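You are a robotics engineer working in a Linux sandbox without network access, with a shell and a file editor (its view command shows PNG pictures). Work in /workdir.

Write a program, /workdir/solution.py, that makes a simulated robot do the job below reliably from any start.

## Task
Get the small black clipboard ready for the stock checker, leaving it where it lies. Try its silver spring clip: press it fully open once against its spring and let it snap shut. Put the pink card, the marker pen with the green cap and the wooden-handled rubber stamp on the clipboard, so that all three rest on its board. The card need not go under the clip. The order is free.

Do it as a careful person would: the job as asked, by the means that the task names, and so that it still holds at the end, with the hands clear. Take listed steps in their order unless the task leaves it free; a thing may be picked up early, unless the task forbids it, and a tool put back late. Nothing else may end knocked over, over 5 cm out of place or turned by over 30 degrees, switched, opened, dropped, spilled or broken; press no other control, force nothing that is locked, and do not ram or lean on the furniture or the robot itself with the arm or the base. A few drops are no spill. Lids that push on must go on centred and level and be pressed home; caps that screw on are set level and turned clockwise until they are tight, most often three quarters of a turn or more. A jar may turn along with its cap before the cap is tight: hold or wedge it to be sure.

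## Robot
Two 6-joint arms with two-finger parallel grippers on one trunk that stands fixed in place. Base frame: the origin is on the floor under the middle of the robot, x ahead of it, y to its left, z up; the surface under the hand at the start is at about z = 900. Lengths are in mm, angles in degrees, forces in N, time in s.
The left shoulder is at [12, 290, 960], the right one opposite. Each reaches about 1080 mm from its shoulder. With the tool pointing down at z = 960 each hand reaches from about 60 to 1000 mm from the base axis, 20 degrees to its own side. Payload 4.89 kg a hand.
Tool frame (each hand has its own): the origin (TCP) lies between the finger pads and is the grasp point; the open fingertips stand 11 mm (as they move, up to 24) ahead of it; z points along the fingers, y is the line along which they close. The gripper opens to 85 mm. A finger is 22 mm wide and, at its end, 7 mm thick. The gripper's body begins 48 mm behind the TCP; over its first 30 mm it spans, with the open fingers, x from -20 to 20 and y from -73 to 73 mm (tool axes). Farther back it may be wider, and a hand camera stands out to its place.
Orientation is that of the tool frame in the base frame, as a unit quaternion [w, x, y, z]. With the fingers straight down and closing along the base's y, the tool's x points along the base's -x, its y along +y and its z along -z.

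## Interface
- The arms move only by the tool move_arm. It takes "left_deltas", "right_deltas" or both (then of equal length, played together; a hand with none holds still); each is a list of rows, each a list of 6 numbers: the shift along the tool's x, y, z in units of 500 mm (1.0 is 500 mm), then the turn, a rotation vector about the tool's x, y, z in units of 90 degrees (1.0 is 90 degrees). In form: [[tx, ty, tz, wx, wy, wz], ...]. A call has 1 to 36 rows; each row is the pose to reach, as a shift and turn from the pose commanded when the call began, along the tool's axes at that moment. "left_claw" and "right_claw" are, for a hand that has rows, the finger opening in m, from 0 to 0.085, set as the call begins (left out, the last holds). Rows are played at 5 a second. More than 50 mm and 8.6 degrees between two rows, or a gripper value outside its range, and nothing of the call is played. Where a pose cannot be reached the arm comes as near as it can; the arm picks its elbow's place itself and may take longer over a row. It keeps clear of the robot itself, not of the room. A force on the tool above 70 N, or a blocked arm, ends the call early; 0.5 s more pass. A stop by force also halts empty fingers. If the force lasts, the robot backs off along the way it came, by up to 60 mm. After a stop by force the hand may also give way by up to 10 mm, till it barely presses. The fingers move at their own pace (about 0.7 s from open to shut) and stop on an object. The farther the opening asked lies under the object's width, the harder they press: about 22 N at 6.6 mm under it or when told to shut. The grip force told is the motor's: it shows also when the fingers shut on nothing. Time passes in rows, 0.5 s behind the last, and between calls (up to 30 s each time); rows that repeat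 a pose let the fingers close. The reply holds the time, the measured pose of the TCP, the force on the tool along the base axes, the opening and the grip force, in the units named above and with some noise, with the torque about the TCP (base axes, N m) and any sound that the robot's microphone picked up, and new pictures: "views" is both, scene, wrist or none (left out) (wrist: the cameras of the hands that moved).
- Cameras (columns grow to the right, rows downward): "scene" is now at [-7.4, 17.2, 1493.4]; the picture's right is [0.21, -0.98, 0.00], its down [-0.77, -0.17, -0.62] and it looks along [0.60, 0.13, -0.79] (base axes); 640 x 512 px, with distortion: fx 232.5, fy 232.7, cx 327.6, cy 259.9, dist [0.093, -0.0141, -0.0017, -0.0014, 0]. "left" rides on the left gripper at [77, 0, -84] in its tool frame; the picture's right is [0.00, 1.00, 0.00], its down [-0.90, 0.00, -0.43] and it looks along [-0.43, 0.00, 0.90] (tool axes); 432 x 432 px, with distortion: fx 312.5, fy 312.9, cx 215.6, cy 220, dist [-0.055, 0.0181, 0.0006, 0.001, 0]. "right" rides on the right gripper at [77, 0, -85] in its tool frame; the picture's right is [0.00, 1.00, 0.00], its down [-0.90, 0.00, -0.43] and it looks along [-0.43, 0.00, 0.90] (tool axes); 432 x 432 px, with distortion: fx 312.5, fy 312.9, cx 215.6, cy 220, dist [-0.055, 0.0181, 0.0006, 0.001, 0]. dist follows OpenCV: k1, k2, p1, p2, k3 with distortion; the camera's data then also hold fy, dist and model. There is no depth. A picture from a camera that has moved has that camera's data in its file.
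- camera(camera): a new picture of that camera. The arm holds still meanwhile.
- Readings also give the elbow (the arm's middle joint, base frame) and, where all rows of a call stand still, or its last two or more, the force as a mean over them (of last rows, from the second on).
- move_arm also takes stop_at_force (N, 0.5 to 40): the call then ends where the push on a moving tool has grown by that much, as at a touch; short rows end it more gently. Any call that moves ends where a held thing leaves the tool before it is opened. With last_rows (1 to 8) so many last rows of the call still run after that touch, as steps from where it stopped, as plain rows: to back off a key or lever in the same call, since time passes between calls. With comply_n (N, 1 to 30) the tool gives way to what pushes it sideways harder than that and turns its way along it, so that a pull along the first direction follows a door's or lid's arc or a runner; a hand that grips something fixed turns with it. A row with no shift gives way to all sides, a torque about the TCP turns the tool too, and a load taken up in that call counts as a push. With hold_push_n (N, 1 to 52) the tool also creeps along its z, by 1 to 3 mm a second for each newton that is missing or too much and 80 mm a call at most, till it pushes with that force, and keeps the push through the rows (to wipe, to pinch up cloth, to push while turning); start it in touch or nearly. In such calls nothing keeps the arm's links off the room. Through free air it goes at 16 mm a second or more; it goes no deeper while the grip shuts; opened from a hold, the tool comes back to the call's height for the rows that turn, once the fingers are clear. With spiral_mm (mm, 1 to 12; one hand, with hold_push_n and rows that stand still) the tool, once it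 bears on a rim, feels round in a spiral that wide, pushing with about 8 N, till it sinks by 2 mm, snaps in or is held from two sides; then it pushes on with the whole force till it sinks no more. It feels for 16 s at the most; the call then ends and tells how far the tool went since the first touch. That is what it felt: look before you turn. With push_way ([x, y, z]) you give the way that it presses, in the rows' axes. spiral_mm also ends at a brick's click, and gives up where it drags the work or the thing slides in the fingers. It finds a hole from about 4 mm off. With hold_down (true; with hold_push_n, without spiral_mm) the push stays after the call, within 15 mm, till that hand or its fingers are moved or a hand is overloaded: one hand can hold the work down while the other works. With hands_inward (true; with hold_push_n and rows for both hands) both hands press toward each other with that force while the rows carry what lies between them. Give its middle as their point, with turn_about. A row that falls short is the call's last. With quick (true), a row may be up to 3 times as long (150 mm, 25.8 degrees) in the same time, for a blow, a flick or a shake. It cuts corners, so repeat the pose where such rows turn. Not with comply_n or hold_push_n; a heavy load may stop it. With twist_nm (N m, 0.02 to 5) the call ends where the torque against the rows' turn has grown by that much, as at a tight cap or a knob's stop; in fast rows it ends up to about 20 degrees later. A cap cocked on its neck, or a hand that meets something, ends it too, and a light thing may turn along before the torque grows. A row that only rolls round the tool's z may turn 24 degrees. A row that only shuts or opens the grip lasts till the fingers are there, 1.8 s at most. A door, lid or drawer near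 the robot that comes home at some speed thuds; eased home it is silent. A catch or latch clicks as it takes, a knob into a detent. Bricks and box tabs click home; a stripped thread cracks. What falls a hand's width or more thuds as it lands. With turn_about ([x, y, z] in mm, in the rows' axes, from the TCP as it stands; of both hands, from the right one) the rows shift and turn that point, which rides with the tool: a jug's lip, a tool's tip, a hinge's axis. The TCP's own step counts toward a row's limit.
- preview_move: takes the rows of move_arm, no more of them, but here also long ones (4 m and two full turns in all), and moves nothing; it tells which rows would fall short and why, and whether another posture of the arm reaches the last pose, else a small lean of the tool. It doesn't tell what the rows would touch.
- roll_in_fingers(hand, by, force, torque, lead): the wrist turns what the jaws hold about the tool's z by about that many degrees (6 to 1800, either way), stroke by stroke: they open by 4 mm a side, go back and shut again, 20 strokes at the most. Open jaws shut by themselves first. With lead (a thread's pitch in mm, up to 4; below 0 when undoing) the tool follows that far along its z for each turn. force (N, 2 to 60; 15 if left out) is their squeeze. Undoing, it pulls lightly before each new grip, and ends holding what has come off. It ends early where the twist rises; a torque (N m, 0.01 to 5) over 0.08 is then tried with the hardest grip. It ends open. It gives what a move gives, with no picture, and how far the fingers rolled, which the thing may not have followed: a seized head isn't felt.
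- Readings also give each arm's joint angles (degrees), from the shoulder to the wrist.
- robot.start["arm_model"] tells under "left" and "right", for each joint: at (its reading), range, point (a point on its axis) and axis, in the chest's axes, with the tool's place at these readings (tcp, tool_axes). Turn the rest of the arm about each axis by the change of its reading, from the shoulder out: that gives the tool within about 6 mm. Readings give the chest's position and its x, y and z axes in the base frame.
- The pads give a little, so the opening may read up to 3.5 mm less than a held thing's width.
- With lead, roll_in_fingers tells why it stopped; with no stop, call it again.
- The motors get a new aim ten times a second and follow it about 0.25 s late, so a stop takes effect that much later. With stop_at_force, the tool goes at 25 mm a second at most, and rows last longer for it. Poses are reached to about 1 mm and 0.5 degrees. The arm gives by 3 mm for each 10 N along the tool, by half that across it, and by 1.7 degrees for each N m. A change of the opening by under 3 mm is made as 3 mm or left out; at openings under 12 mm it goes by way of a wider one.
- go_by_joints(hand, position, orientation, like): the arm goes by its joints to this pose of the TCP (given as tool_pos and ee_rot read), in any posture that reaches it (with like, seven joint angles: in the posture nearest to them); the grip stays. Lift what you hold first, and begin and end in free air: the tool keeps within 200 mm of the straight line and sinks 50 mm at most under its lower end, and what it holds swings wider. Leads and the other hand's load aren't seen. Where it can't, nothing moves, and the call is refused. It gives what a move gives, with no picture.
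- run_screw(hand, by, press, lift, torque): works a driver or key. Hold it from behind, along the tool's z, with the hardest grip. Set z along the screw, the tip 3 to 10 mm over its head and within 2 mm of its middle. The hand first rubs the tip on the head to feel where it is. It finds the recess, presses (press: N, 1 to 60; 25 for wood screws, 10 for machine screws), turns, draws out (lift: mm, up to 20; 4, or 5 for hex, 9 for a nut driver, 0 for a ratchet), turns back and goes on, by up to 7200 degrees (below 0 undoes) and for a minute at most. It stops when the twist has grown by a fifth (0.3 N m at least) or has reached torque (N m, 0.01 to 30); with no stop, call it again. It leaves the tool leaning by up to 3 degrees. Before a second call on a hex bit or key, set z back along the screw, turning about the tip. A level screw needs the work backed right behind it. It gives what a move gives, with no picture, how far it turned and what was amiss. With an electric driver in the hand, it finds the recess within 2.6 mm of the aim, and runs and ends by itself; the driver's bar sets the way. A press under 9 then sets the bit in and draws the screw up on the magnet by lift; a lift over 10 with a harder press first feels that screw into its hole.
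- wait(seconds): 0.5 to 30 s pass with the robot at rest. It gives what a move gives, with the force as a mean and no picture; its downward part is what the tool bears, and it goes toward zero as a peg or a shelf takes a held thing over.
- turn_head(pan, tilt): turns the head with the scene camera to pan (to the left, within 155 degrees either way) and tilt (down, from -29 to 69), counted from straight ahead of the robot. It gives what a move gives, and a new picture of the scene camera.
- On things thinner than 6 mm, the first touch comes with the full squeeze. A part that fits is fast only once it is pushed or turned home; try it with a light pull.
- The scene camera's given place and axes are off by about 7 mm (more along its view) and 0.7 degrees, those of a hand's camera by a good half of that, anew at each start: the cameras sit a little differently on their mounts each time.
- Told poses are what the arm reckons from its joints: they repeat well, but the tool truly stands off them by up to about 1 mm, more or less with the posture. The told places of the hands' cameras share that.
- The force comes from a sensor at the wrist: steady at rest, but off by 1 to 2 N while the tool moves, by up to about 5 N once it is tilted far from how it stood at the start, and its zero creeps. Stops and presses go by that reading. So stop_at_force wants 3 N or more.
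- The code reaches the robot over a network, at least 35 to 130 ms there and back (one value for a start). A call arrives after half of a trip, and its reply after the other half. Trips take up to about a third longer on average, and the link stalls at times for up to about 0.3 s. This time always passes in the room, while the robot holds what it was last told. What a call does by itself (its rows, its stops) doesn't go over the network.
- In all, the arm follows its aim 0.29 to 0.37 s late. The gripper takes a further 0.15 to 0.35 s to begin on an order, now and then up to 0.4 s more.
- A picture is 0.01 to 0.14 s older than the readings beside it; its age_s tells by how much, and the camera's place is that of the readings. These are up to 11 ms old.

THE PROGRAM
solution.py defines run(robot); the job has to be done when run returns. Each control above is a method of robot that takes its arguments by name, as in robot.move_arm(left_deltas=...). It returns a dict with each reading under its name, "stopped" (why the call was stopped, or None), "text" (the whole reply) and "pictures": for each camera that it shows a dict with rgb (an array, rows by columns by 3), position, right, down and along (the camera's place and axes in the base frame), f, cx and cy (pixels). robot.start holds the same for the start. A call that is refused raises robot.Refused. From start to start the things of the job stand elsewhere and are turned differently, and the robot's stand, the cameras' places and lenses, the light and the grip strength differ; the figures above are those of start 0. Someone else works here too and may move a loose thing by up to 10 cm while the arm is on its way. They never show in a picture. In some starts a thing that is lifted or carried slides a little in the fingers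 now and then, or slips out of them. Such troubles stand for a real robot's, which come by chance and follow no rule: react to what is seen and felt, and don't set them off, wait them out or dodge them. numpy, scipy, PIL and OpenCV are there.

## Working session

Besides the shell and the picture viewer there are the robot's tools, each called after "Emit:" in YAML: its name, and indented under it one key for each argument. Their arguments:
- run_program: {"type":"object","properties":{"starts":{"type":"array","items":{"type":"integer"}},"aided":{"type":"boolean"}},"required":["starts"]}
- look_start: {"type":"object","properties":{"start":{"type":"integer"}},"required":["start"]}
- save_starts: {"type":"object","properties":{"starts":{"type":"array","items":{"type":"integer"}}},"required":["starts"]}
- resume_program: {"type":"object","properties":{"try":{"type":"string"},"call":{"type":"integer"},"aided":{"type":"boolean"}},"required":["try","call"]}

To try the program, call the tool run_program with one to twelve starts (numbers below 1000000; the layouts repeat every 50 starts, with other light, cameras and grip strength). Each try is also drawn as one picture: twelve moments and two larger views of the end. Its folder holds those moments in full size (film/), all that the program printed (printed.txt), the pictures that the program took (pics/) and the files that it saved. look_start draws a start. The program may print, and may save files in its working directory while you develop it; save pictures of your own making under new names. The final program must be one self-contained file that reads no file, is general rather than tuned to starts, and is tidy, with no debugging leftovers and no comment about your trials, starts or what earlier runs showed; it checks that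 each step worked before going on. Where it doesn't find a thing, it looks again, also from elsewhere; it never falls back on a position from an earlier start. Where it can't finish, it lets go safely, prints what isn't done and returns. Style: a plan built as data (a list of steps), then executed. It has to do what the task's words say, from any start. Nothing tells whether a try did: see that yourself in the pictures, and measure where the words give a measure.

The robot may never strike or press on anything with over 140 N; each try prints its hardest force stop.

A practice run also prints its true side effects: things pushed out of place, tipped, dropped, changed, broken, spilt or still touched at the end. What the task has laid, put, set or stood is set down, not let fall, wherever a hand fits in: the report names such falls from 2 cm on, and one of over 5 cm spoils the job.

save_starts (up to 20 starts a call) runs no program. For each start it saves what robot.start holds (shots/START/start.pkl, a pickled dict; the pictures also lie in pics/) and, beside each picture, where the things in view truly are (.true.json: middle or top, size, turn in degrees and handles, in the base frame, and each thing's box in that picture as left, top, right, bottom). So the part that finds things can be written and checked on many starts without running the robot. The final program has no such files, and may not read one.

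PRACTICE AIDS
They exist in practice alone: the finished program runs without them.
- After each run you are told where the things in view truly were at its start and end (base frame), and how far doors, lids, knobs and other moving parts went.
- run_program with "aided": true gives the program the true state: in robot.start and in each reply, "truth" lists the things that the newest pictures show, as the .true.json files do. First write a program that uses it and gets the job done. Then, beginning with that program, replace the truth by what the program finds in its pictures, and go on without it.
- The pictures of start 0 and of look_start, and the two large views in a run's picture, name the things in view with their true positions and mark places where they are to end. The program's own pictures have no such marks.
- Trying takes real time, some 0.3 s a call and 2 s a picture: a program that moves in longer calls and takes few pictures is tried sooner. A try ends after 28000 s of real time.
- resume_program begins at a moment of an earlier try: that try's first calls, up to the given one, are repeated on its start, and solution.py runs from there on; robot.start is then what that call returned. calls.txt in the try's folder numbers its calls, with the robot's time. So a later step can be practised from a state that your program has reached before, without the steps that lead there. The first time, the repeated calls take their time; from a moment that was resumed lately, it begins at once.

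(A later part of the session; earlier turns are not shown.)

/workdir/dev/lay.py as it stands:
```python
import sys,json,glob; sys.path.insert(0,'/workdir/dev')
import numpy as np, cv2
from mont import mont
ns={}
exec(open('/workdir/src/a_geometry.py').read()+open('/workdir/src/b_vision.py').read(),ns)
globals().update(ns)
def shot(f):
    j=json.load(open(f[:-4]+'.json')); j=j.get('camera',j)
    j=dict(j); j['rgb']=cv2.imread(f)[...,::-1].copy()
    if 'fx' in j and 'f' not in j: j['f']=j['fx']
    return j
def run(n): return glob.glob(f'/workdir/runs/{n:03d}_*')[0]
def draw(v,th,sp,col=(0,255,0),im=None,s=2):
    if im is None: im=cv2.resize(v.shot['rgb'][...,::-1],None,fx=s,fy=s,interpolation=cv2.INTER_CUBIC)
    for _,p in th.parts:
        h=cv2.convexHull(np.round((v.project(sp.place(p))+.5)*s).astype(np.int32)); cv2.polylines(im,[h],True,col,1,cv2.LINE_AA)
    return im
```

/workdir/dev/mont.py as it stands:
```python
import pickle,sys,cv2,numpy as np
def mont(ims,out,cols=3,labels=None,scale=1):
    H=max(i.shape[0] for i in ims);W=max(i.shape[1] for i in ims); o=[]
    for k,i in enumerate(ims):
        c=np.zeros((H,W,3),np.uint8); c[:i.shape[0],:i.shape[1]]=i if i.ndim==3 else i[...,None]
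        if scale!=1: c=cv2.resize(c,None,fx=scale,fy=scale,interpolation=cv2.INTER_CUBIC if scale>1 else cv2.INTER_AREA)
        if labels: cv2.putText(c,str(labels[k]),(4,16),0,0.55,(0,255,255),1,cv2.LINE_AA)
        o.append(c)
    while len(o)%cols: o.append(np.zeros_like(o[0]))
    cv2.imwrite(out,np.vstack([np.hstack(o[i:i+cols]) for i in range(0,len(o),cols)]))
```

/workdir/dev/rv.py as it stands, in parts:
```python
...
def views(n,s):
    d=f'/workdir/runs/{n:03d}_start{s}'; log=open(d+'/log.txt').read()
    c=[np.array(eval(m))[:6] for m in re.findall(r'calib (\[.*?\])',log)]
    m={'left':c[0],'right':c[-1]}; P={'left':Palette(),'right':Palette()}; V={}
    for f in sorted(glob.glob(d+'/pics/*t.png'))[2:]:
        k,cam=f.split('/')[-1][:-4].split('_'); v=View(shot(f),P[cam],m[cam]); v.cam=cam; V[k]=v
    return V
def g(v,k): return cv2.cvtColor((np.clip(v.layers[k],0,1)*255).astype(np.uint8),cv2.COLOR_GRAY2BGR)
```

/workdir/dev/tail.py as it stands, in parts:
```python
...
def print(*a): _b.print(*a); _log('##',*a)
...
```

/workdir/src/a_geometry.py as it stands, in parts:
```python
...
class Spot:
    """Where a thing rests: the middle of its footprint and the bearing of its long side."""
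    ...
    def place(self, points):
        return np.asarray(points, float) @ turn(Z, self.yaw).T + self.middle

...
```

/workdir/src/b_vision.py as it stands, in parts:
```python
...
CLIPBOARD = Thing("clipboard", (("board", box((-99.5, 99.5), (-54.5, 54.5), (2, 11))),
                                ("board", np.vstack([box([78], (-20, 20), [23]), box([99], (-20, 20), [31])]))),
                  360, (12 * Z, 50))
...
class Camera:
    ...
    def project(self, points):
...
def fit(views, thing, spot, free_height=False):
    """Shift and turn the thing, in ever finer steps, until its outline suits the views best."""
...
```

```bash
cd /workdir && sed -n 431,900p src/d_job.py; cat dev/build.sh; cat dev/tail.py; cat dev/rv.py
```

```text
    """How far along the bench's edge the board's open end lies."""
    return job.edge.local(job.seen[CLIPBOARD].place([-100, 0, 0]))[1]


def way_to_lane(job, arm, start):
    """How far along the edge to join the lane, so that the way there leads over the barest bench."""
    depth, across, _ = job.edge.local(start.middle)
    if depth < LANE + 110:
        return across
    view = arm.look_at(job.edge.place([(depth + LANE) / 2, across, 0]), 0, distance=380)

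    def clutter(aside):
        strip = box(np.linspace(LANE + 80, depth - 25, 30), np.arange(-48, 49, 4), [0])
        strip[:, 1] += across + aside * (depth - strip[:, 0]) / (depth - LANE)
        return 1 - np.mean(view.sample("bench", job.edge.place(strip)[None])) + abs(aside) / 2000

    return across + min(range(-100, 151, 25), key=clutter)


def lane_route(job, start, joining, end):
    """From start to end by the lane along the front of the bench, where the thing is also turned."""
    leaving = job.edge.local(end.middle)[1]
    if apart(start.middle, end.middle) < 150:
        return [start, replace(start, yaw=(start.yaw + end.yaw) / 2), end]
    lane = [Spot(*job.edge.place([LANE, joining + share * (leaving - joining), 0]),
                 start.yaw + share * (end.yaw - start.yaw)) for share in (0, 0.45, 0.9)]
    return [start] + lane + [end]


def move_to_relay(job, thing, spot):
    """Set a thing down on bare bench in front of the clipboard, where the right hand can take it freely."""
    arm, above = job.left if spot.y > -150 else job.right, job.views[0]
    if thing is STAMP:
        holds = [stamp_hold(arm.outward(spot.middle) - spot.yaw, lean) for lean in range(0, 60, 5)]
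    else:
        holds = sorted((marker_hold(spot, ahead) for ahead in (0, 20, -20, 45, -45)),
                       key=lambda hold: hold.clutter(above, spot) + abs(hold.point[0]) / 300)
        holds = holds[max(job.attempt - 2, 0) % len(holds):]
    point = job.free_spot(arm, job.edge.place([100, front_of_board(job) + RELAY[thing], 0]), 80, 60)
    joining = way_to_lane(job, arm, spot)
    for hold in holds:
        goal = Spot(*point, arm.outward(point) - hold.yaw)
        if hold.workable(arm, spot, goal):
            spot = pick(job, arm, thing, spot, hold)
            carry(job, arm, thing, hold, lane_route(job, spot, joining, goal), 36)
            return job.locate(thing, job.right)
    raise Trouble(f"the {thing.name} is out of reach")


def bring_over(job, thing):
    """The left hand cannot reach the board: it brings a thing that lies on its side over to the right hand."""
    spot = job.locate(thing)
    if job.edge.local(spot.middle)[1] > front_of_board(job) + RELAY[thing] + 70 and not job.on_board(spot):
        return move_to_relay(job, thing, spot)
    return spot


def slot_for(job, thing):
    """Bare board for the thing: the marker beside the card, the stamp between the card and the clip."""
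    board = job.seen[CLIPBOARD]
    card = job.seen[CARD] if CARD in job.seen and job.on_board(job.seen[CARD]) else board.moved(*CARD_SLOT)
    far, left, _ = board.local(card.place(CARD.parts[0][1])).max(axis=0)
    if thing is MARKER:
        return board.moved(-27, np.clip(left + 12, 31, 37), BOARD_TOP - BENCH)
    return board.moved(np.clip((far + JAW_EDGE) / 2, 26, JAW_EDGE - 16), -18, BOARD_TOP - BENCH, 90)


def well_placed(job, thing, spot):
    """In its slot; once that has been tried for twice, anywhere well on the board will do."""
    slot = slot_for(job, thing)
    along, across, _ = np.abs(slot.local(spot.middle))
    in_slot = along < 12 and across < 4.5 and abs(wrap(spot.yaw - slot.yaw, 180)) < (5 if thing is MARKER else 10)
    return in_slot or job.attempt >= 3 and job.on_board(spot, margin=12)


def board_hold(job, thing, spot):
    """The hold in which the thing can go into its slot with the hand clear of all around, and that slot."""
    slot = slot_for(job, thing)
    if thing is STAMP:
        return stamp_hold(0, 0), replace(slot, yaw=spot.yaw + wrap(slot.yaw - spot.yaw, 180))
    hold = marker_hold(spot, MARKER_END)
    return hold, replace(slot, yaw=slot.yaw - hold.yaw)


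def put_on_board(job, thing):
    arm, spot = job.right, bring_over(job, thing)
    if well_placed(job, thing, spot):
        return
    hold, goal = board_hold(job, thing, spot)
    cramped = thing is MARKER and hold.clutter(job.views[0], spot) > 0.3
    if not job.on_board(spot) and (cramped or not hold.workable(arm, spot)):
        spot = move_to_relay(job, thing, spot)
    board = locate_board(job)
    hold, goal = board_hold(job, thing, spot)
    if not hold.workable(arm, spot, goal):
        raise Trouble(f"the {thing.name}'s place is out of reach")
    spot = pick(job, arm, thing, spot, hold)
    route = [spot, goal]
    if board.local(spot.middle)[0] < -130:
        entry = Spot(*board.place([-185, board.local(goal.middle)[1], 0]), goal.yaw)
        route = lane_route(job, spot, job.edge.local(spot.middle)[1], entry) + [goal]
    carry(job, arm, thing, hold, route, 38 if thing is MARKER else 30)
    if not well_placed(job, thing, job.locate(thing, arm)):
        raise Trouble(f"the {thing.name} is not in its place on the board")


def check_board(job):
    """See that all three rest on the board, and put back any that does not."""
    def rests_on_board(thing):
        spot = job.measure(thing, job.seen[thing]) if thing in job.seen else None
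        return spot is not None and job.on_board(spot, margin=8)

    locate_board(job)
    job.missing = [thing for thing in (CARD, MARKER, STAMP) if not rests_on_board(thing)]
    for thing in list(job.missing):
        if not job.on_board(job.locate(thing), margin=8):
            lay_card(job) if thing is CARD else put_on_board(job, thing)
        job.missing.remove(thing)


# ---------------------------------------------------------------- the plan

@dataclass(frozen=True)
class Step:
    name: str
    action: object
    arguments: tuple = ()
    tries: int = 6
    vital: bool = False         # no later step can do without it


PLAN = [
    Step("find the bench's edge", find_edge, tries=3, vital=True),
    Step("learn the left camera", learn_camera, ("left", MARKER), tries=3),
    Step("learn the right camera", learn_camera, ("right", CARD), tries=3),
    Step("find the clipboard", locate_board, tries=2, vital=True),
    Step("try the clip", try_clip, tries=3),
    Step("lay the card on the board", lay_card),
    Step("bring the stamp over", bring_over, (STAMP,)),
    Step("put the marker on the board", put_on_board, (MARKER,)),
    Step("put the stamp on the board", put_on_board, (STAMP,)),
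    Step("check the board", check_board, tries=3),
]


def perform(job, step):
    for job.attempt in range(step.tries):
        try:
            step.action(job, *step.arguments)
            return True
        except (Trouble, job.robot.Refused) as trouble:
            print(f"{step.name}: {trouble}")
            job.let_go()
    return False


def run(robot):
    job = Job(robot)
    for step in PLAN:
        if not perform(job, step) and step.vital:
            break
    for arm in (job.left, job.right):
        with suppress(Trouble, robot.Refused):
            arm.park()
    undone = [f"the {thing.name} is not on the board" for thing in job.missing]
    undone += [] if job.clip_tried else ["the clip has not been tried"]
    print("Not done: " + "; ".join(undone) if undone else "The clipboard is ready.")
cd /workdir; cat src/a_geometry.py src/b_vision.py src/c_arm.py src/d_job.py > solution.py; [ "$1" = final ] || cat dev/tail.py >> solution.py; python3 -m py_compile solution.py; rm -rf __pycache__


# ======== development wrapper
import time as _t, traceback as _tb, pickle as _pk, builtins as _b
np.set_printoptions(precision=1, suppress=True, linewidth=200)
_LOG=open('log.txt','w')
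def _log(*a): _b.print(*a,file=_LOG,flush=True)
def print(*a): _b.print(*a); _log('##',*a)
_TR={}
class _Spy:
    def __init__(s,r): s.r=r; s.start=r.start; s.Refused=r.Refused; s.n=0; s.clock=0; s.note(r.start)
    def note(s,rep):
        for t in rep.get('truth') or []:
            if t['centre'][1]<600: _TR[t['name']]=t
        s.clock=rep.get('clock',s.clock)
    def __getattr__(s,name):
        def f(**k):
            rep=getattr(s.r,name)(**k); s.n+=1; s.note(rep)
            heard=[l for l in rep['text'].split('\n') if 'heard' in l]
            if heard or (rep.get('stopped') and 'as was asked' not in rep['stopped']): _log('   !',s.n,s.clock,heard,(rep.get('stopped') or '')[:110])
            return rep
        return f
def _true(th):
    n={'card':'index card','clipboard':'small clipboard','marker':'marker pen'}.get(th.name,'rubber stamp'); t=_TR.get(n)
    if not t: return None
    c=np.array(t['centre'],float); z=t['foot_top_z'][0]
    if n=='marker pen':
        d=c-np.array(_TR['marker cap']['centre']); c=c-7.3*d/np.linalg.norm(d); return Spot(c[0],c[1],z,bearing(d))
    return Spot(c[0],c[1],z,t['yaw']+(90 if n=='small clipboard' else 0))
def _s(sp): return 'None' if sp is None else f'({sp.x:.1f},{sp.y:.1f},{sp.z:.1f},{sp.yaw:.1f})'
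def _err(th,sp):
    t=_true(th)
    return '' if t is None or sp is None else f'err({sp.x-t.x:.1f},{sp.y-t.y:.1f},{sp.z-t.z:.1f},{wrap(sp.yaw-t.yaw,th.period):.1f})'
_R=[None]
_measure=Job.measure
def _m(s,th,g):
    sp=_measure(s,th,g); _log('  ',_R[0].n,'measure',th.name,_s(sp),[round(v.likeness(th,sp or g),2) for v in s.views],_err(th,sp)); return sp
Job.measure=_m
_fit=fit
def fit(views,th,sp,free_height=False):
    r=_fit(views,th,sp,free_height); who=__import__('sys')._getframe(1).f_code.co_name
    if who in('confirm',): _log('  ',_R[0].n,who,th.name,'d',(r.middle-sp.middle)[:2],round(wrap(r.yaw-sp.yaw,th.period),1),round(views[0].likeness(th,r),2),_err(th,r))
    return r
_ls=least_squares
def least_squares(f,x0,**k):
    r=_ls(f,x0,**k)
    if len(x0)==9: _log('   calib',np.round(r.x,2).tolist(),'n',len(r.fun),'max res',round(np.abs(r.fun[:-6]).max(),1))
    return r
_fe=front_edge
def front_edge(*a):
    r=_fe(*a); _log('   edge',_s(r)); return r
_fs=Job.free_spot
def _f(s,*a,**k):
    r=_fs(s,*a,**k); _log('   free',a[1],r); return r
Job.free_spot=_f
_press=Arm.press
def _p(s,d):
    _press(s,d); _log('     press',d,s.position,s.read('wrist_force'))
Arm.press=_p
_grip=Arm.grip
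def _g(s,d):
    _grip(s,d); _log('    ',_R[0].n,'grip',round(d),s.position,s.gap,s.read('grasp_force'))
Arm.grip=_g
_wl=way_to_lane
def way_to_lane(job,arm,st):
    r=_wl(job,arm,st); _log('   lane aside',round(r-job.edge.local(st.middle)[1])); return r
_cl=Hold.clutter
def _c(s,v,sp):
    r=_cl(s,v,sp); _log('   clutter',round(s.point[0]),round(r,2)); return r
Hold.clutter=_c
_perform=perform
def perform(job,step):
    _log(_R[0].n,_R[0].clock,step.name); return _perform(job,step)
_run=run
def run(robot):
    _R[0]=_Spy(robot)
    try: _run(_R[0])
    except Exception: _log(_tb.format_exc()); raise
    _log('end',_R[0].n,_R[0].clock,'cpu',round(_t.process_time()))
import sys,re; sys.path.insert(0,'/workdir/dev')
from lay import *
def views(n,s):
    d=f'/workdir/runs/{n:03d}_start{s}'; log=open(d+'/log.txt').read()
    c=[np.array(eval(m))[:6] for m in re.findall(r'calib (\[.*?\])',log)]
    m={'left':c[0],'right':c[-1]}; P={'left':Palette(),'right':Palette()}; V={}
    for f in sorted(glob.glob(d+'/pics/*t.png'))[2:]:
        k,cam=f.split('/')[-1][:-4].split('_'); v=View(shot(f),P[cam],m[cam]); v.cam=cam; V[k]=v
    return V
def g(v,k): return cv2.cvtColor((np.clip(v.layers[k],0,1)*255).astype(np.uint8),cv2.COLOR_GRAY2BGR)
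```

```bash
cd /workdir && cat dev/lay.py; ls runs | tail -20; grep -n "measure clipboard\|^[0-9]\|##" runs/016_start11/log.txt; ls runs/016_start11/pics | tr '\n' ' '
```

```text
import sys,json,glob; sys.path.insert(0,'/workdir/dev')
import numpy as np, cv2
from mont import mont
ns={}
exec(open('/workdir/src/a_geometry.py').read()+open('/workdir/src/b_vision.py').read(),ns)
globals().update(ns)
def shot(f):
    j=json.load(open(f[:-4]+'.json')); j=j.get('camera',j)
    j=dict(j); j['rgb']=cv2.imread(f)[...,::-1].copy()
    if 'fx' in j and 'f' not in j: j['f']=j['fx']
    return j
def run(n): return glob.glob(f'/workdir/runs/{n:03d}_*')[0]
def draw(v,th,sp,col=(0,255,0),im=None,s=2):
    if im is None: im=cv2.resize(v.shot['rgb'][...,::-1],None,fx=s,fy=s,interpolation=cv2.INTER_CUBIC)
    for _,p in th.parts:
        h=cv2.convexHull(np.round((v.project(sp.place(p))+.5)*s).astype(np.int32)); cv2.polylines(im,[h],True,col,1,cv2.LINE_AA)
    return im
003_start0
004_start0
005_start0
006_start0
007_start0
008_start0
010_start0
011_start0
012_start0
013_start0
014_start0
015_start0
016_start11
016_start13
016_start20
016_start24
1:0 0.0 find the bench's edge
4:5 9.7 learn the left camera
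7:21 31.8 learn the right camera
10:37 53.0 find the clipboard
11:   43 measure clipboard (834.9,-225.9,900.0,-12.2) [0.95, 0.95] err(-0.1,-0.9,0.0,-0.2)
12:43 63.8 try the clip
13:   47 measure clipboard (834.7,-225.3,900.0,-12.2) [0.94, 0.94] err(-0.3,-0.3,0.0,-0.2)
15:## try the clip: the clipboard is no longer where it was
16:   55 measure clipboard (834.8,-225.3,900.0,-12.2) [0.95, 0.94] err(-0.2,-0.3,0.0,-0.2)
18:## try the clip: the clipboard is no longer where it was
19:   63 measure clipboard (834.7,-225.4,900.0,-12.5) [0.94, 0.94] err(-0.3,-0.4,0.0,-0.5)
21:## try the clip: the clipboard is no longer where it was
22:67 92.2 lay the card on the board
23:   71 measure clipboard (834.9,-225.2,900.0,-12.2) [0.95, 0.95] err(-0.1,-0.2,0.0,-0.2)
40:135 234.0 bring the stamp over
49:162 298.3 put the marker on the board
64:   189 measure clipboard (825.4,-224.3,900.0,-12.5) [0.97, 0.95] err(-9.6,0.7,0.0,-0.5)
70:204 387.3 put the stamp on the board
72:   212 measure clipboard (825.3,-224.8,900.0,-12.8) [0.97, 0.95] err(-9.7,0.2,0.0,-0.8)
78:227 428.2 check the board
79:   231 measure clipboard (826.1,-225.5,900.0,-12.2) [0.84, 0.96] err(-8.9,-0.5,0.0,-0.2)
83:## Not done: the clip has not been tried
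000_left.json 000_left.png 000_right.json 000_right.png 000_scene.json 000_scene.png 004_scene.json 004_scene.png 006_right.json 006_right.png 009_scene.json 009_scene.png 011_left.json 011_left.png 014_left.json 014_left.png 016_left.json 016_left.png 018_left.json 018_left.png 021_left.json 021_left.png 023_left.json 023_left.png 025_left.json 025_left.png 028_scene.json 028_scene.png 030_right.json 030_right.png 033_right.json 033_right.png 035_right.json 035_right.png 037_right.json 037_right.png 040_right.json 040_right.png 042_right.json 042_right.png 044_right.json 044_right.png 047_scene.json 047_scene.png 049_right.json 049_right.png 052_right.json 052_right.png 054_right.json 054_right.png 057_right.json 057_right.png 059_right.json 059_right.png 064_right.json 064_right.png 066_right.json 066_right.png 068_right.json 068_right.png 073_right.json 073_right.png 076_right.json 076_right.png 078_right.json 078_right.png 083_right.json 083_right.png 085_right.json 085_right.png 088_right.json 088_right.png 090_right.json 090_right.png 092_right.json 092_right.png 095_right.json 095_right.png 108_right.json 108_right.png 111_right.json 111_right.png 113_right.json 113_right.png 115_right.json 115_right.png 126_right.json 126_right.png 128_right.json 128_right.png 131_right.json 131_right.png 140_right.json 140_right.png 142_right.json 142_right.png 161_right.json 161_right.png 163_right.json 163_right.png 166_scene.json 166_scene.png 168_left.json 168_left.png 170_left.json 170_left.png 172_left.json 172_left.png 175_left.json 175_left.png 177_left.json 177_left.png 179_left.json 179_left.png 192_right.json 192_right.png 194_right.json 194_right.png 198_left.json 198_left.png 200_left.json 200_left.png 202_left.json 202_left.png 204_left.json 204_left.png 206_left.json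 206_left.png 218_right.json 218_right.png 220_right.json 220_right.png 222_right.json 222_right.png 224_right.json 224_right.png 227_right.json 227_right.png 229_right.json 229_right.png 239_right.json 239_right.png 241_right.json 241_right.png 243_right.json 243_right.png 245_right.json 245_right.png 247_right.json 247_right.png 249_right.json 249_right.png 252_right.json 252_right.png 254_right.json 254_right.png 264_right.json 264_right.png 266_right.json 266_right.png 268_right.json 268_right.png 270_right.json 270_right.png 
```

```bash
cd /workdir && cat > /tmp/a.py <<'E'
import sys; sys.path.insert(0,'/workdir/dev')
from rv import *
V=views(16,11)
true=Spot(835,-225,900,-12)
ims=[]
for k in ('222','224'):
    v=V[k]; f=fit([v],CLIPBOARD,true)
    print(k,f)
    im=draw(v,CLIPBOARD,true,(0,255,0),s=1.5); im=draw(v,CLIPBOARD,f,(0,0,255),im,s=1.5)
    ims.append(im); ims.append(cv2.resize(g(v,'board'),None,fx=1.5,fy=1.5))
cv2.imwrite('view/a.png',np.vstack([np.hstack(ims[:2]),np.hstack(ims[2:])]))
E
python3 /tmp/a.py
```

```text
222 Spot(x=np.float64(825.2357757399345), y=np.float64(-225.23372782224195), z=np.float64(900.0), yaw=np.float64(-12.5))
224 Spot(x=np.float64(826.673967582076), y=np.float64(-223.28376593522194), z=np.float64(900.0), yaw=np.float64(-13.75))
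```

View /workdir/view/a.png

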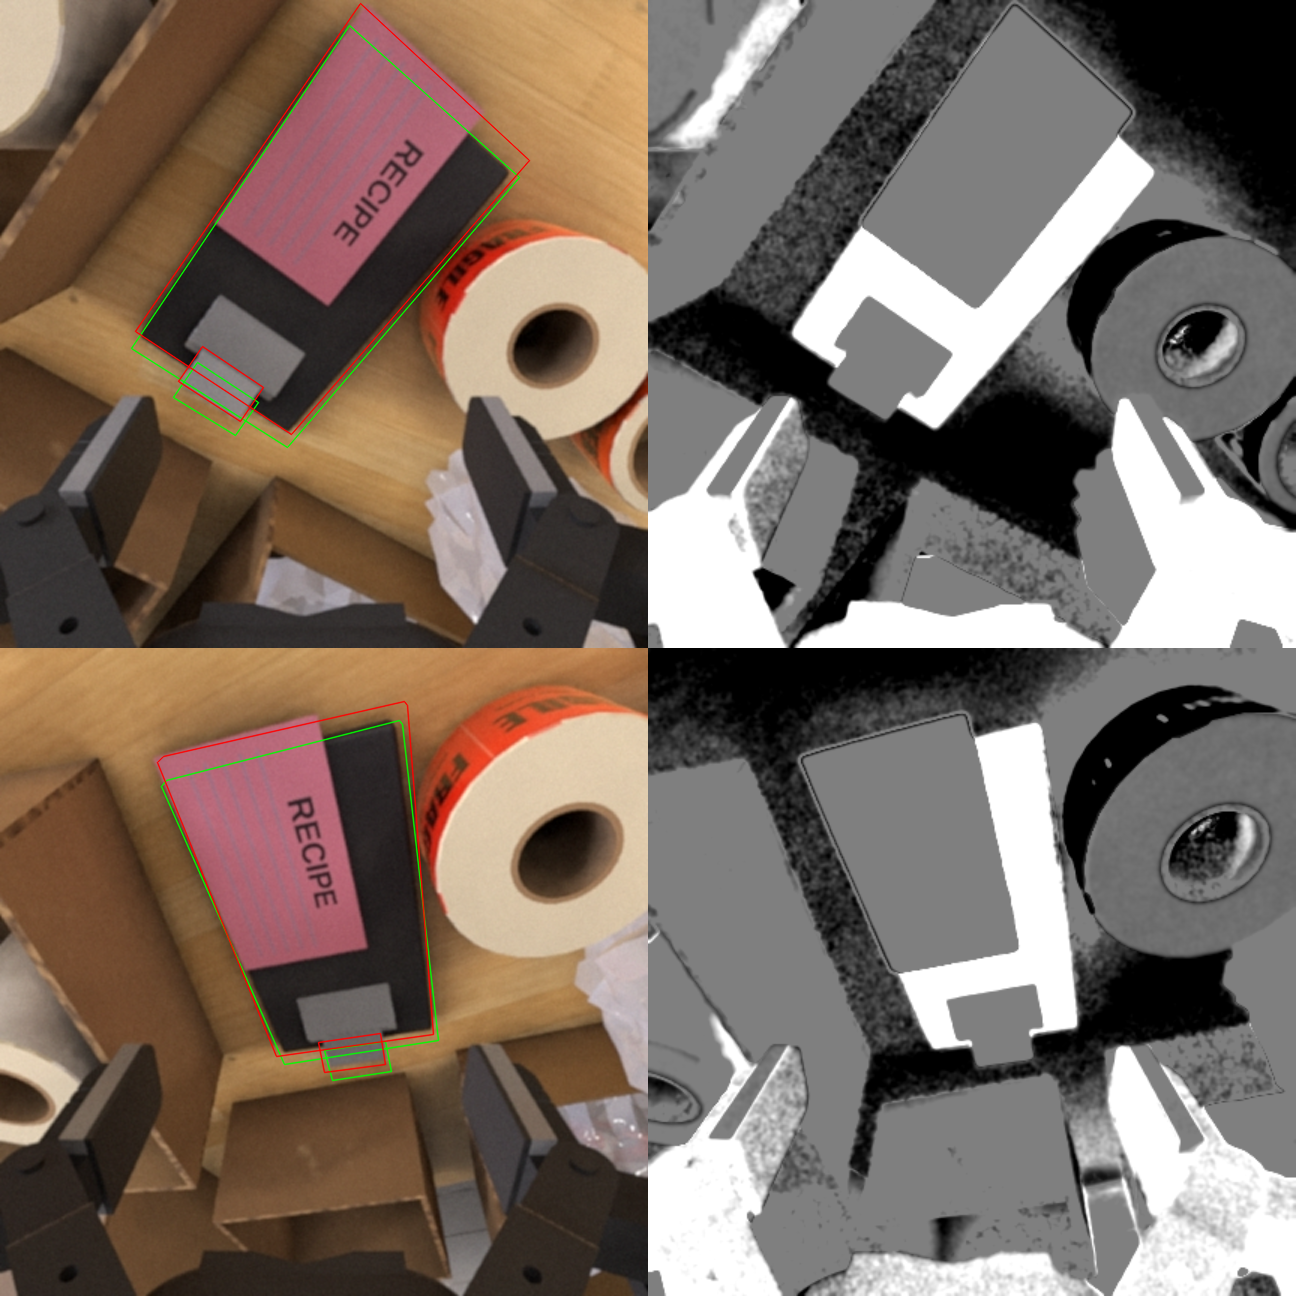

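```bash
cd /workdir && cat > /tmp/a.py <<'E'
import sys; sys.path.insert(0,'/workdir/dev')
from rv import *
V=views(16,11)
true=Spot(835,-225,900,-12)
ims=[]
us=np.arange(-120,120,0.25); vs=np.arange(70,-70,-0.25)
U,W=np.meshgrid(us,vs)
for k in ('049','052','054','057'):
    v=V[k]
    P=true.place(np.stack([U,W,np.full_like(U,12)],-1))
    im=cv2.remap(v.shot['rgb'][...,::-1],v.project(P).astype(np.float32),None,cv2.INTER_CUBIC)
    for u in range(-100,101,10): cv2.line(im,(int((u+120)*4),0),(int((u+120)*4),30 if u%50 else 560),(0,255,0),1)
    for w in (-55,55): cv2.line(im,(0,int((70-w)*4)),(960,int((70-w)*4)),(0,255,0),1)
    ims.append(im)
cv2.imwrite('view/a.png',np.vstack([np.hstack(ims[:2]),np.hstack(ims[2:])]))
E
python3 /tmp/a.py
```

```text
(no output)
```

View /workdir/view/a.png

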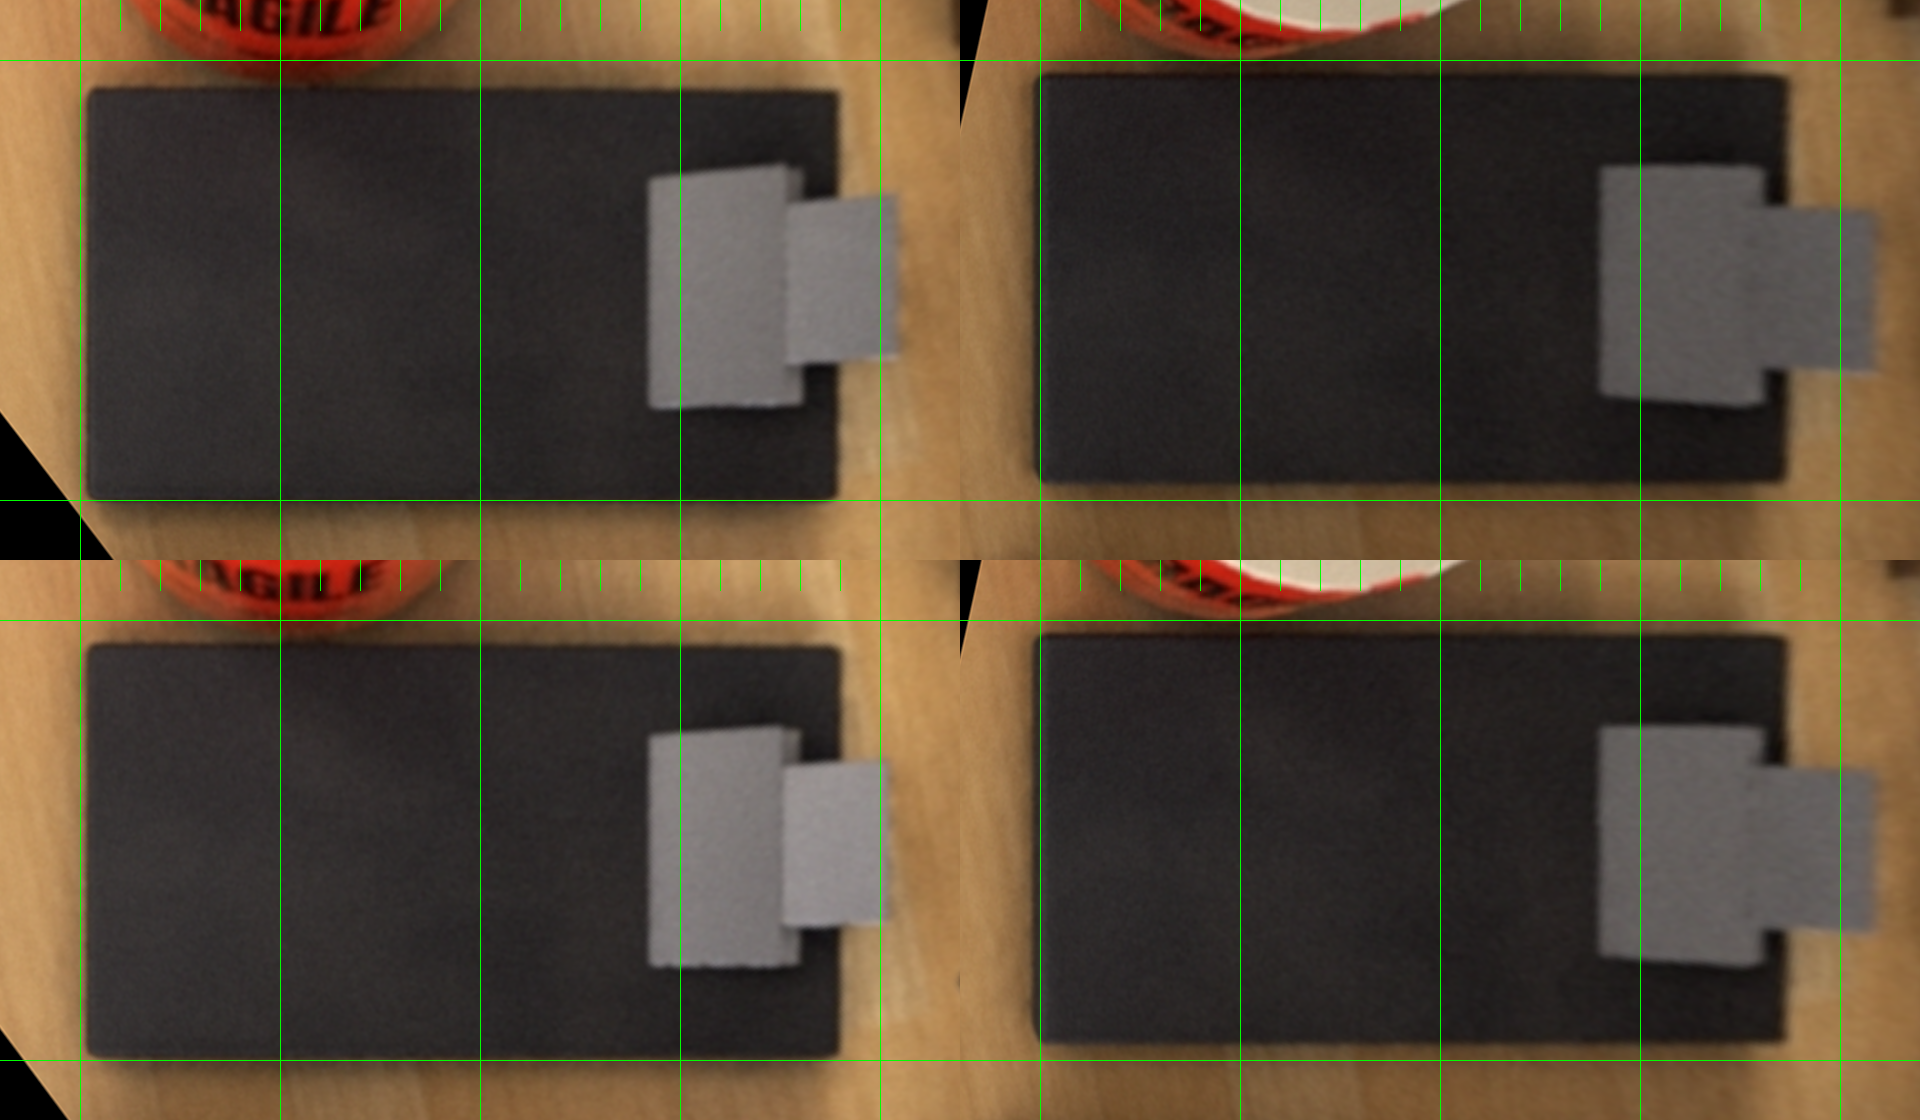

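```bash
cd /workdir && ls shots | tr '\n' ' '; cat dev/data.py; python3 - <<'E'
import json,glob
for s in range(0,30):
    out={}
    for f in glob.glob(f'shots/{s}/pics/*.true.json'):
        j=json.load(open(f)); j=j if isinstance(j,list) else j.get('things',j)
        for t in j:
            if any(k in t['name'] for k in ('clipboard','stamp','card','marker','clip')): out[t['name']]=(t.get('size'),t.get('foot_top_z'))
    print(s,{k:v for k,v in sorted(out.items())})
E
```

```text
0 1 10 11 12 13 14 15 16 17 18 19 2 20 21 22 23 24 25 26 27 28 29 3 4 5 50 51 52 53 54 55 56 57 58 59 6 60 61 62 63 64 65 66 67 68 69 7 8 9 import json,pickle,os
def T(s):
    o={}
    for c in ['scene','left','right']:
        for t in json.load(open(f'/workdir/shots/{s}/pics/000_{c}.true.json'))['things']: o[t['name']]=t
    return o
def ST(s): return pickle.load(open(f'/workdir/shots/{s}/start.pkl','rb'))
ALL=sorted(int(x) for x in os.listdir('/workdir/shots'))
0 {'index card': ([127.0, 76.0, 2.0], [900.0, 902.0]), 'marker cap': ([18.0, 20.0, 45.0], [900.0, 920.0]), 'marker pen': ([17.0, 16.0, 126.0], [900.0, 917.0]), 'rubber stamp': ([62.0, 32.0, 78.0], [900.0, 978.0]), 'small clipboard': ([110.0, 200.0, 19.0], [900.0, 919.0]), 'small clipboard clip': (None, None)}
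1 {'index card': ([127.0, 76.0, 2.0], [900.0, 902.0]), 'marker cap': ([18.0, 20.0, 45.0], [900.0, 920.0]), 'marker pen': ([17.0, 16.0, 126.0], [900.0, 917.0]), 'rubber stamp': ([62.0, 32.0, 78.0], [900.0, 978.0]), 'small clipboard': ([110.0, 200.0, 19.0], [900.0, 919.0]), 'small clipboard clip': (None, None)}
2 {'index card': ([127.0, 76.0, 2.0], [900.0, 902.0]), 'marker cap': ([18.0, 20.0, 45.0], [900.0, 920.0]), 'marker pen': ([17.0, 16.0, 126.0], [900.0, 917.0]), 'rubber stamp': ([62.0, 32.0, 78.0], [900.0, 978.0]), 'small clipboard': ([110.0, 200.0, 19.0], [900.0, 919.0]), 'small clipboard clip': (None, None)}
3 {'index card': ([127.0, 76.0, 2.0], [900.0, 902.0]), 'marker cap': ([18.0, 20.0, 45.0], [900.0, 920.0]), 'marker pen': ([17.0, 16.0, 126.0], [900.0, 917.0]), 'rubber stamp': ([62.0, 32.0, 78.0], [900.0, 978.0]), 'small clipboard': ([110.0, 200.0, 19.0], [900.0, 919.0]), 'small clipboard clip': (None, None)}
4 {'index card': ([127.0, 76.0, 2.0], [900.0, 902.0]), 'marker cap': ([18.0, 20.0, 45.0], [900.0, 920.0]), 'marker pen': ([17.0, 16.0, 126.0], [900.0, 917.0]), 'rubber stamp': ([62.0, 32.0, 78.0], [900.0, 978.0]), 'small clipboard': ([110.0, 200.0, 19.0], [900.0, 919.0]), 'small clipboard clip': (None, None)}
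5 {'index card': ([127.0, 76.0, 2.0], [900.0, 902.0]), 'marker cap': ([18.0, 20.0, 45.0], [900.0, 920.0]), 'marker pen': ([17.0, 16.0, 126.0], [900.0, 917.0]), 'rubber stamp': ([62.0, 32.0, 78.0], [900.0, 978.0]), 'small clipboard': ([110.0, 200.0, 19.0], [900.0, 919.0]), 'small clipboard clip': (None, None)}
6 {'index card': ([127.0, 76.0, 2.0], [900.0, 902.0]), 'marker cap': ([18.0, 20.0, 45.0], [900.0, 920.0]), 'marker pen': ([17.0, 16.0, 126.0], [900.0, 917.0]), 'rubber stamp': ([62.0, 32.0, 78.0], [900.0, 978.0]), 'small clipboard': ([110.0, 200.0, 19.0], [900.0, 919.0]), 'small clipboard clip': (None, None)}
7 {'index card': ([127.0, 76.0, 2.0], [900.0, 902.0]), 'marker cap': ([18.0, 20.0, 45.0], [900.0, 920.0]), 'marker pen': ([17.0, 16.0, 126.0], [900.0, 917.0]), 'rubber stamp': ([62.0, 32.0, 78.0], [900.0, 978.0]), 'small clipboard': ([110.0, 200.0, 19.0], [900.0, 919.0]), 'small clipboard clip': (None, None)}
8 {'index card': ([127.0, 76.0, 2.0], [900.0, 902.0]), 'marker cap': ([18.0, 20.0, 45.0], [900.0, 920.0]), 'marker pen': ([17.0, 16.0, 126.0], [900.0, 917.0]), 'rubber stamp': ([62.0, 32.0, 78.0], [900.0, 978.0]), 'small clipboard': ([110.0, 200.0, 19.0], [900.0, 919.0]), 'small clipboard clip': (None, None)}
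9 {'index card': ([127.0, 76.0, 2.0], [900.0, 902.0]), 'marker cap': ([18.0, 20.0, 45.0], [900.0, 920.0]), 'marker pen': ([17.0, 16.0, 126.0], [900.0, 917.0]), 'rubber stamp': ([62.0, 32.0, 78.0], [900.0, 978.0]), 'small clipboard': ([110.0, 200.0, 19.0], [900.0, 919.0]), 'small clipboard clip': (None, None)}
10 {'index card': ([127.0, 76.0, 2.0], [900.0, 902.0]), 'marker cap': ([18.0, 20.0, 45.0], [900.0, 920.0]), 'marker pen': ([17.0, 16.0, 126.0], [900.0, 917.0]), 'rubber stamp': ([62.0, 32.0, 78.0], [900.0, 978.0]), 'small clipboard': ([110.0, 200.0, 19.0], [900.0, 919.0]), 'small clipboard clip': (None, None)}
11 {'index card': ([127.0, 76.0, 2.0], [900.0, 902.0]), 'marker cap': ([18.0, 20.0, 45.0], [900.0, 920.0]), 'marker pen': ([17.0, 16.0, 126.0], [900.0, 917.0]), 'rubber stamp': ([62.0, 32.0, 78.0], [900.0, 978.0]), 'small clipboard': ([110.0, 200.0, 19.0], [900.0, 919.0]), 'small clipboard clip': (None, None)}
12 {'index card': ([127.0, 76.0, 2.0], [900.0, 902.0]), 'marker cap': ([18.0, 20.0, 45.0], [900.0, 920.0]), 'marker pen': ([17.0, 16.0, 126.0], [900.0, 917.0]), 'rubber stamp': ([62.0, 32.0, 78.0], [900.0, 978.0]), 'small clipboard': ([110.0, 200.0, 19.0], [900.0, 919.0]), 'small clipboard clip': (None, None)}
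13 {'index card': ([127.0, 76.0, 2.0], [900.0, 902.0]), 'marker cap': ([18.0, 20.0, 45.0], [900.0, 920.0]), 'marker pen': ([17.0, 16.0, 126.0], [900.0, 917.0]), 'rubber stamp': ([62.0, 32.0, 78.0], [900.0, 978.0]), 'small clipboard': ([110.0, 200.0, 19.0], [900.0, 919.0]), 'small clipboard clip': (None, None)}
14 {'index card': ([127.0, 76.0, 2.0], [900.0, 902.0]), 'marker cap': ([18.0, 20.0, 45.0], [900.0, 920.0]), 'marker pen': ([17.0, 16.0, 126.0], [900.0, 917.0]), 'rubber stamp': ([62.0, 32.0, 78.0], [900.0, 978.0]), 'small clipboard': ([110.0, 200.0, 19.0], [900.0, 919.0]), 'small clipboard clip': (None, None)}
15 {'index card': ([127.0, 76.0, 2.0], [900.0, 902.0]), 'marker cap': ([18.0, 20.0, 45.0], [900.0, 920.0]), 'marker pen': ([17.0, 16.0, 126.0], [900.0, 917.0]), 'rubber stamp': ([62.0, 32.0, 78.0], [900.0, 978.0]), 'small clipboard': ([110.0, 200.0, 19.0], [900.0, 919.0]), 'small clipboard clip': (None, None)}
16 {'index card': ([127.0, 76.0, 2.0], [900.0, 902.0]), 'marker cap': ([18.0, 20.0, 45.0], [900.0, 920.0]), 'marker pen': ([17.0, 16.0, 126.0], [900.0, 917.0]), 'rubber stamp': ([62.0, 32.0, 78.0], [900.0, 978.0]), 'small clipboard': ([110.0, 200.0, 19.0], [900.0, 919.0]), 'small clipboard clip': (None, None)}
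17 {'index card': ([127.0, 76.0, 2.0], [900.0, 902.0]), 'marker cap': ([18.0, 20.0, 45.0], [900.0, 920.0]), 'marker pen': ([17.0, 16.0, 126.0], [900.0, 917.0]), 'rubber stamp': ([62.0, 32.0, 78.0], [900.0, 978.0]), 'small clipboard': ([110.0, 200.0, 19.0], [900.0, 919.0]), 'small clipboard clip': (None, None)}
18 {'index card': ([127.0, 76.0, 2.0], [900.0, 902.0]), 'marker cap': ([18.0, 20.0, 45.0], [900.0, 920.0]), 'marker pen': ([17.0, 16.0, 126.0], [900.0, 917.0]), 'rubber stamp': ([62.0, 32.0, 78.0], [900.0, 978.0]), 'small clipboard': ([110.0, 200.0, 19.0], [900.0, 919.0]), 'small clipboard clip': (None, None)}
19 {'index card': ([127.0, 76.0, 2.0], [900.0, 902.0]), 'marker cap': ([18.0, 20.0, 45.0], [900.0, 920.0]), 'marker pen': ([17.0, 16.0, 126.0], [900.0, 917.0]), 'rubber stamp': ([62.0, 32.0, 78.0], [900.0, 978.0]), 'small clipboard': ([110.0, 200.0, 19.0], [900.0, 919.0]), 'small clipboard clip': (None, None)}
20 {'index card': ([127.0, 76.0, 2.0], [900.0, 902.0]), 'marker cap': ([18.0, 20.0, 45.0], [900.0, 920.0]), 'marker pen': ([17.0, 16.0, 126.0], [900.0, 917.0]), 'rubber stamp': ([62.0, 32.0, 78.0], [900.0, 978.0]), 'small clipboard': ([110.0, 200.0, 19.0], [900.0, 919.0]), 'small clipboard clip': (None, None)}
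21 {'index card': ([127.0, 76.0, 2.0], [900.0, 902.0]), 'marker cap': ([18.0, 20.0, 45.0], [900.0, 920.0]), 'marker pen': ([17.0, 16.0, 126.0], [900.0, 917.0]), 'rubber stamp': ([62.0, 32.0, 78.0], [900.0, 978.0]), 'small clipboard': ([110.0, 200.0, 19.0], [900.0, 919.0]), 'small clipboard clip': (None, None)}
22 {'index card': ([127.0, 76.0, 2.0], [900.0, 902.0]), 'marker cap': ([18.0, 20.0, 45.0], [900.0, 920.0]), 'marker pen': ([17.0, 16.0, 126.0], [900.0, 917.0]), 'rubber stamp': ([62.0, 32.0, 78.0], [900.0, 978.0]), 'small clipboard': ([110.0, 200.0, 19.0], [900.0, 919.0]), 'small clipboard clip': (None, None)}
23 {'index card': ([127.0, 76.0, 2.0], [900.0, 902.0]), 'marker cap': ([18.0, 20.0, 45.0], [900.0, 920.0]), 'marker pen': ([17.0, 16.0, 126.0], [900.0, 917.0]), 'rubber stamp': ([62.0, 32.0, 78.0], [900.0, 978.0]), 'small clipboard': ([110.0, 200.0, 19.0], [900.0, 919.0]), 'small clipboard clip': (None, None)}
24 {'index card': ([127.0, 76.0, 2.0], [900.0, 902.0]), 'marker cap': ([18.0, 20.0, 45.0], [900.0, 920.0]), 'marker pen': ([17.0, 16.0, 126.0], [900.0, 917.0]), 'rubber stamp': ([62.0, 32.0, 78.0], [900.0, 978.0]), 'small clipboard': ([110.0, 200.0, 19.0], [900.0, 919.0]), 'small clipboard clip': (None, None)}
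25 {'index card': ([127.0, 76.0, 2.0], [900.0, 902.0]), 'marker cap': ([18.0, 20.0, 45.0], [900.0, 920.0]), 'marker pen': ([17.0, 16.0, 126.0], [900.0, 917.0]), 'rubber stamp': ([62.0, 32.0, 78.0], [900.0, 978.0]), 'small clipboard': ([110.0, 200.0, 19.0], [900.0, 919.0]), 'small clipboard clip': (None, None)}
26 {'index card': ([127.0, 76.0, 2.0], [900.0, 902.0]), 'marker cap': ([18.0, 20.0, 45.0], [900.0, 920.0]), 'marker pen': ([17.0, 16.0, 126.0], [900.0, 917.0]), 'rubber stamp': ([62.0, 32.0, 78.0], [900.0, 978.0]), 'small clipboard': ([110.0, 200.0, 19.0], [900.0, 919.0]), 'small clipboard clip': (None, None)}
27 {'index card': ([127.0, 76.0, 2.0], [900.0, 902.0]), 'marker cap': ([18.0, 20.0, 45.0], [900.0, 920.0]), 'marker pen': ([17.0, 16.0, 126.0], [900.0, 917.0]), 'rubber stamp': ([62.0, 32.0, 78.0], [900.0, 978.0]), 'small clipboard': ([110.0, 200.0, 19.0], [900.0, 919.0]), 'small clipboard clip': (None, None)}
28 {'index card': ([127.0, 76.0, 2.0], [900.0, 902.0]), 'marker cap': ([18.0, 20.0, 45.0], [900.0, 920.0]), 'marker pen': ([17.0, 16.0, 126.0], [900.0, 917.0]), 'rubber stamp': ([62.0, 32.0, 78.0], [900.0, 978.0]), 'small clipboard': ([110.0, 200.0, 19.0], [900.0, 919.0]), 'small clipboard clip': (None, None)}
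29 {'index card': ([127.0, 76.0, 2.0], [900.0, 902.0]), 'marker cap': ([18.0, 20.0, 45.0], [900.0, 920.0]), 'marker pen': ([17.0, 16.0, 126.0], [900.0, 917.0]), 'rubber stamp': ([62.0, 32.0, 78.0], [900.0, 978.0]), 'small clipboard': ([110.0, 200.0, 19.0], [900.0, 919.0]), 'small clipboard clip': (None, None)}
```

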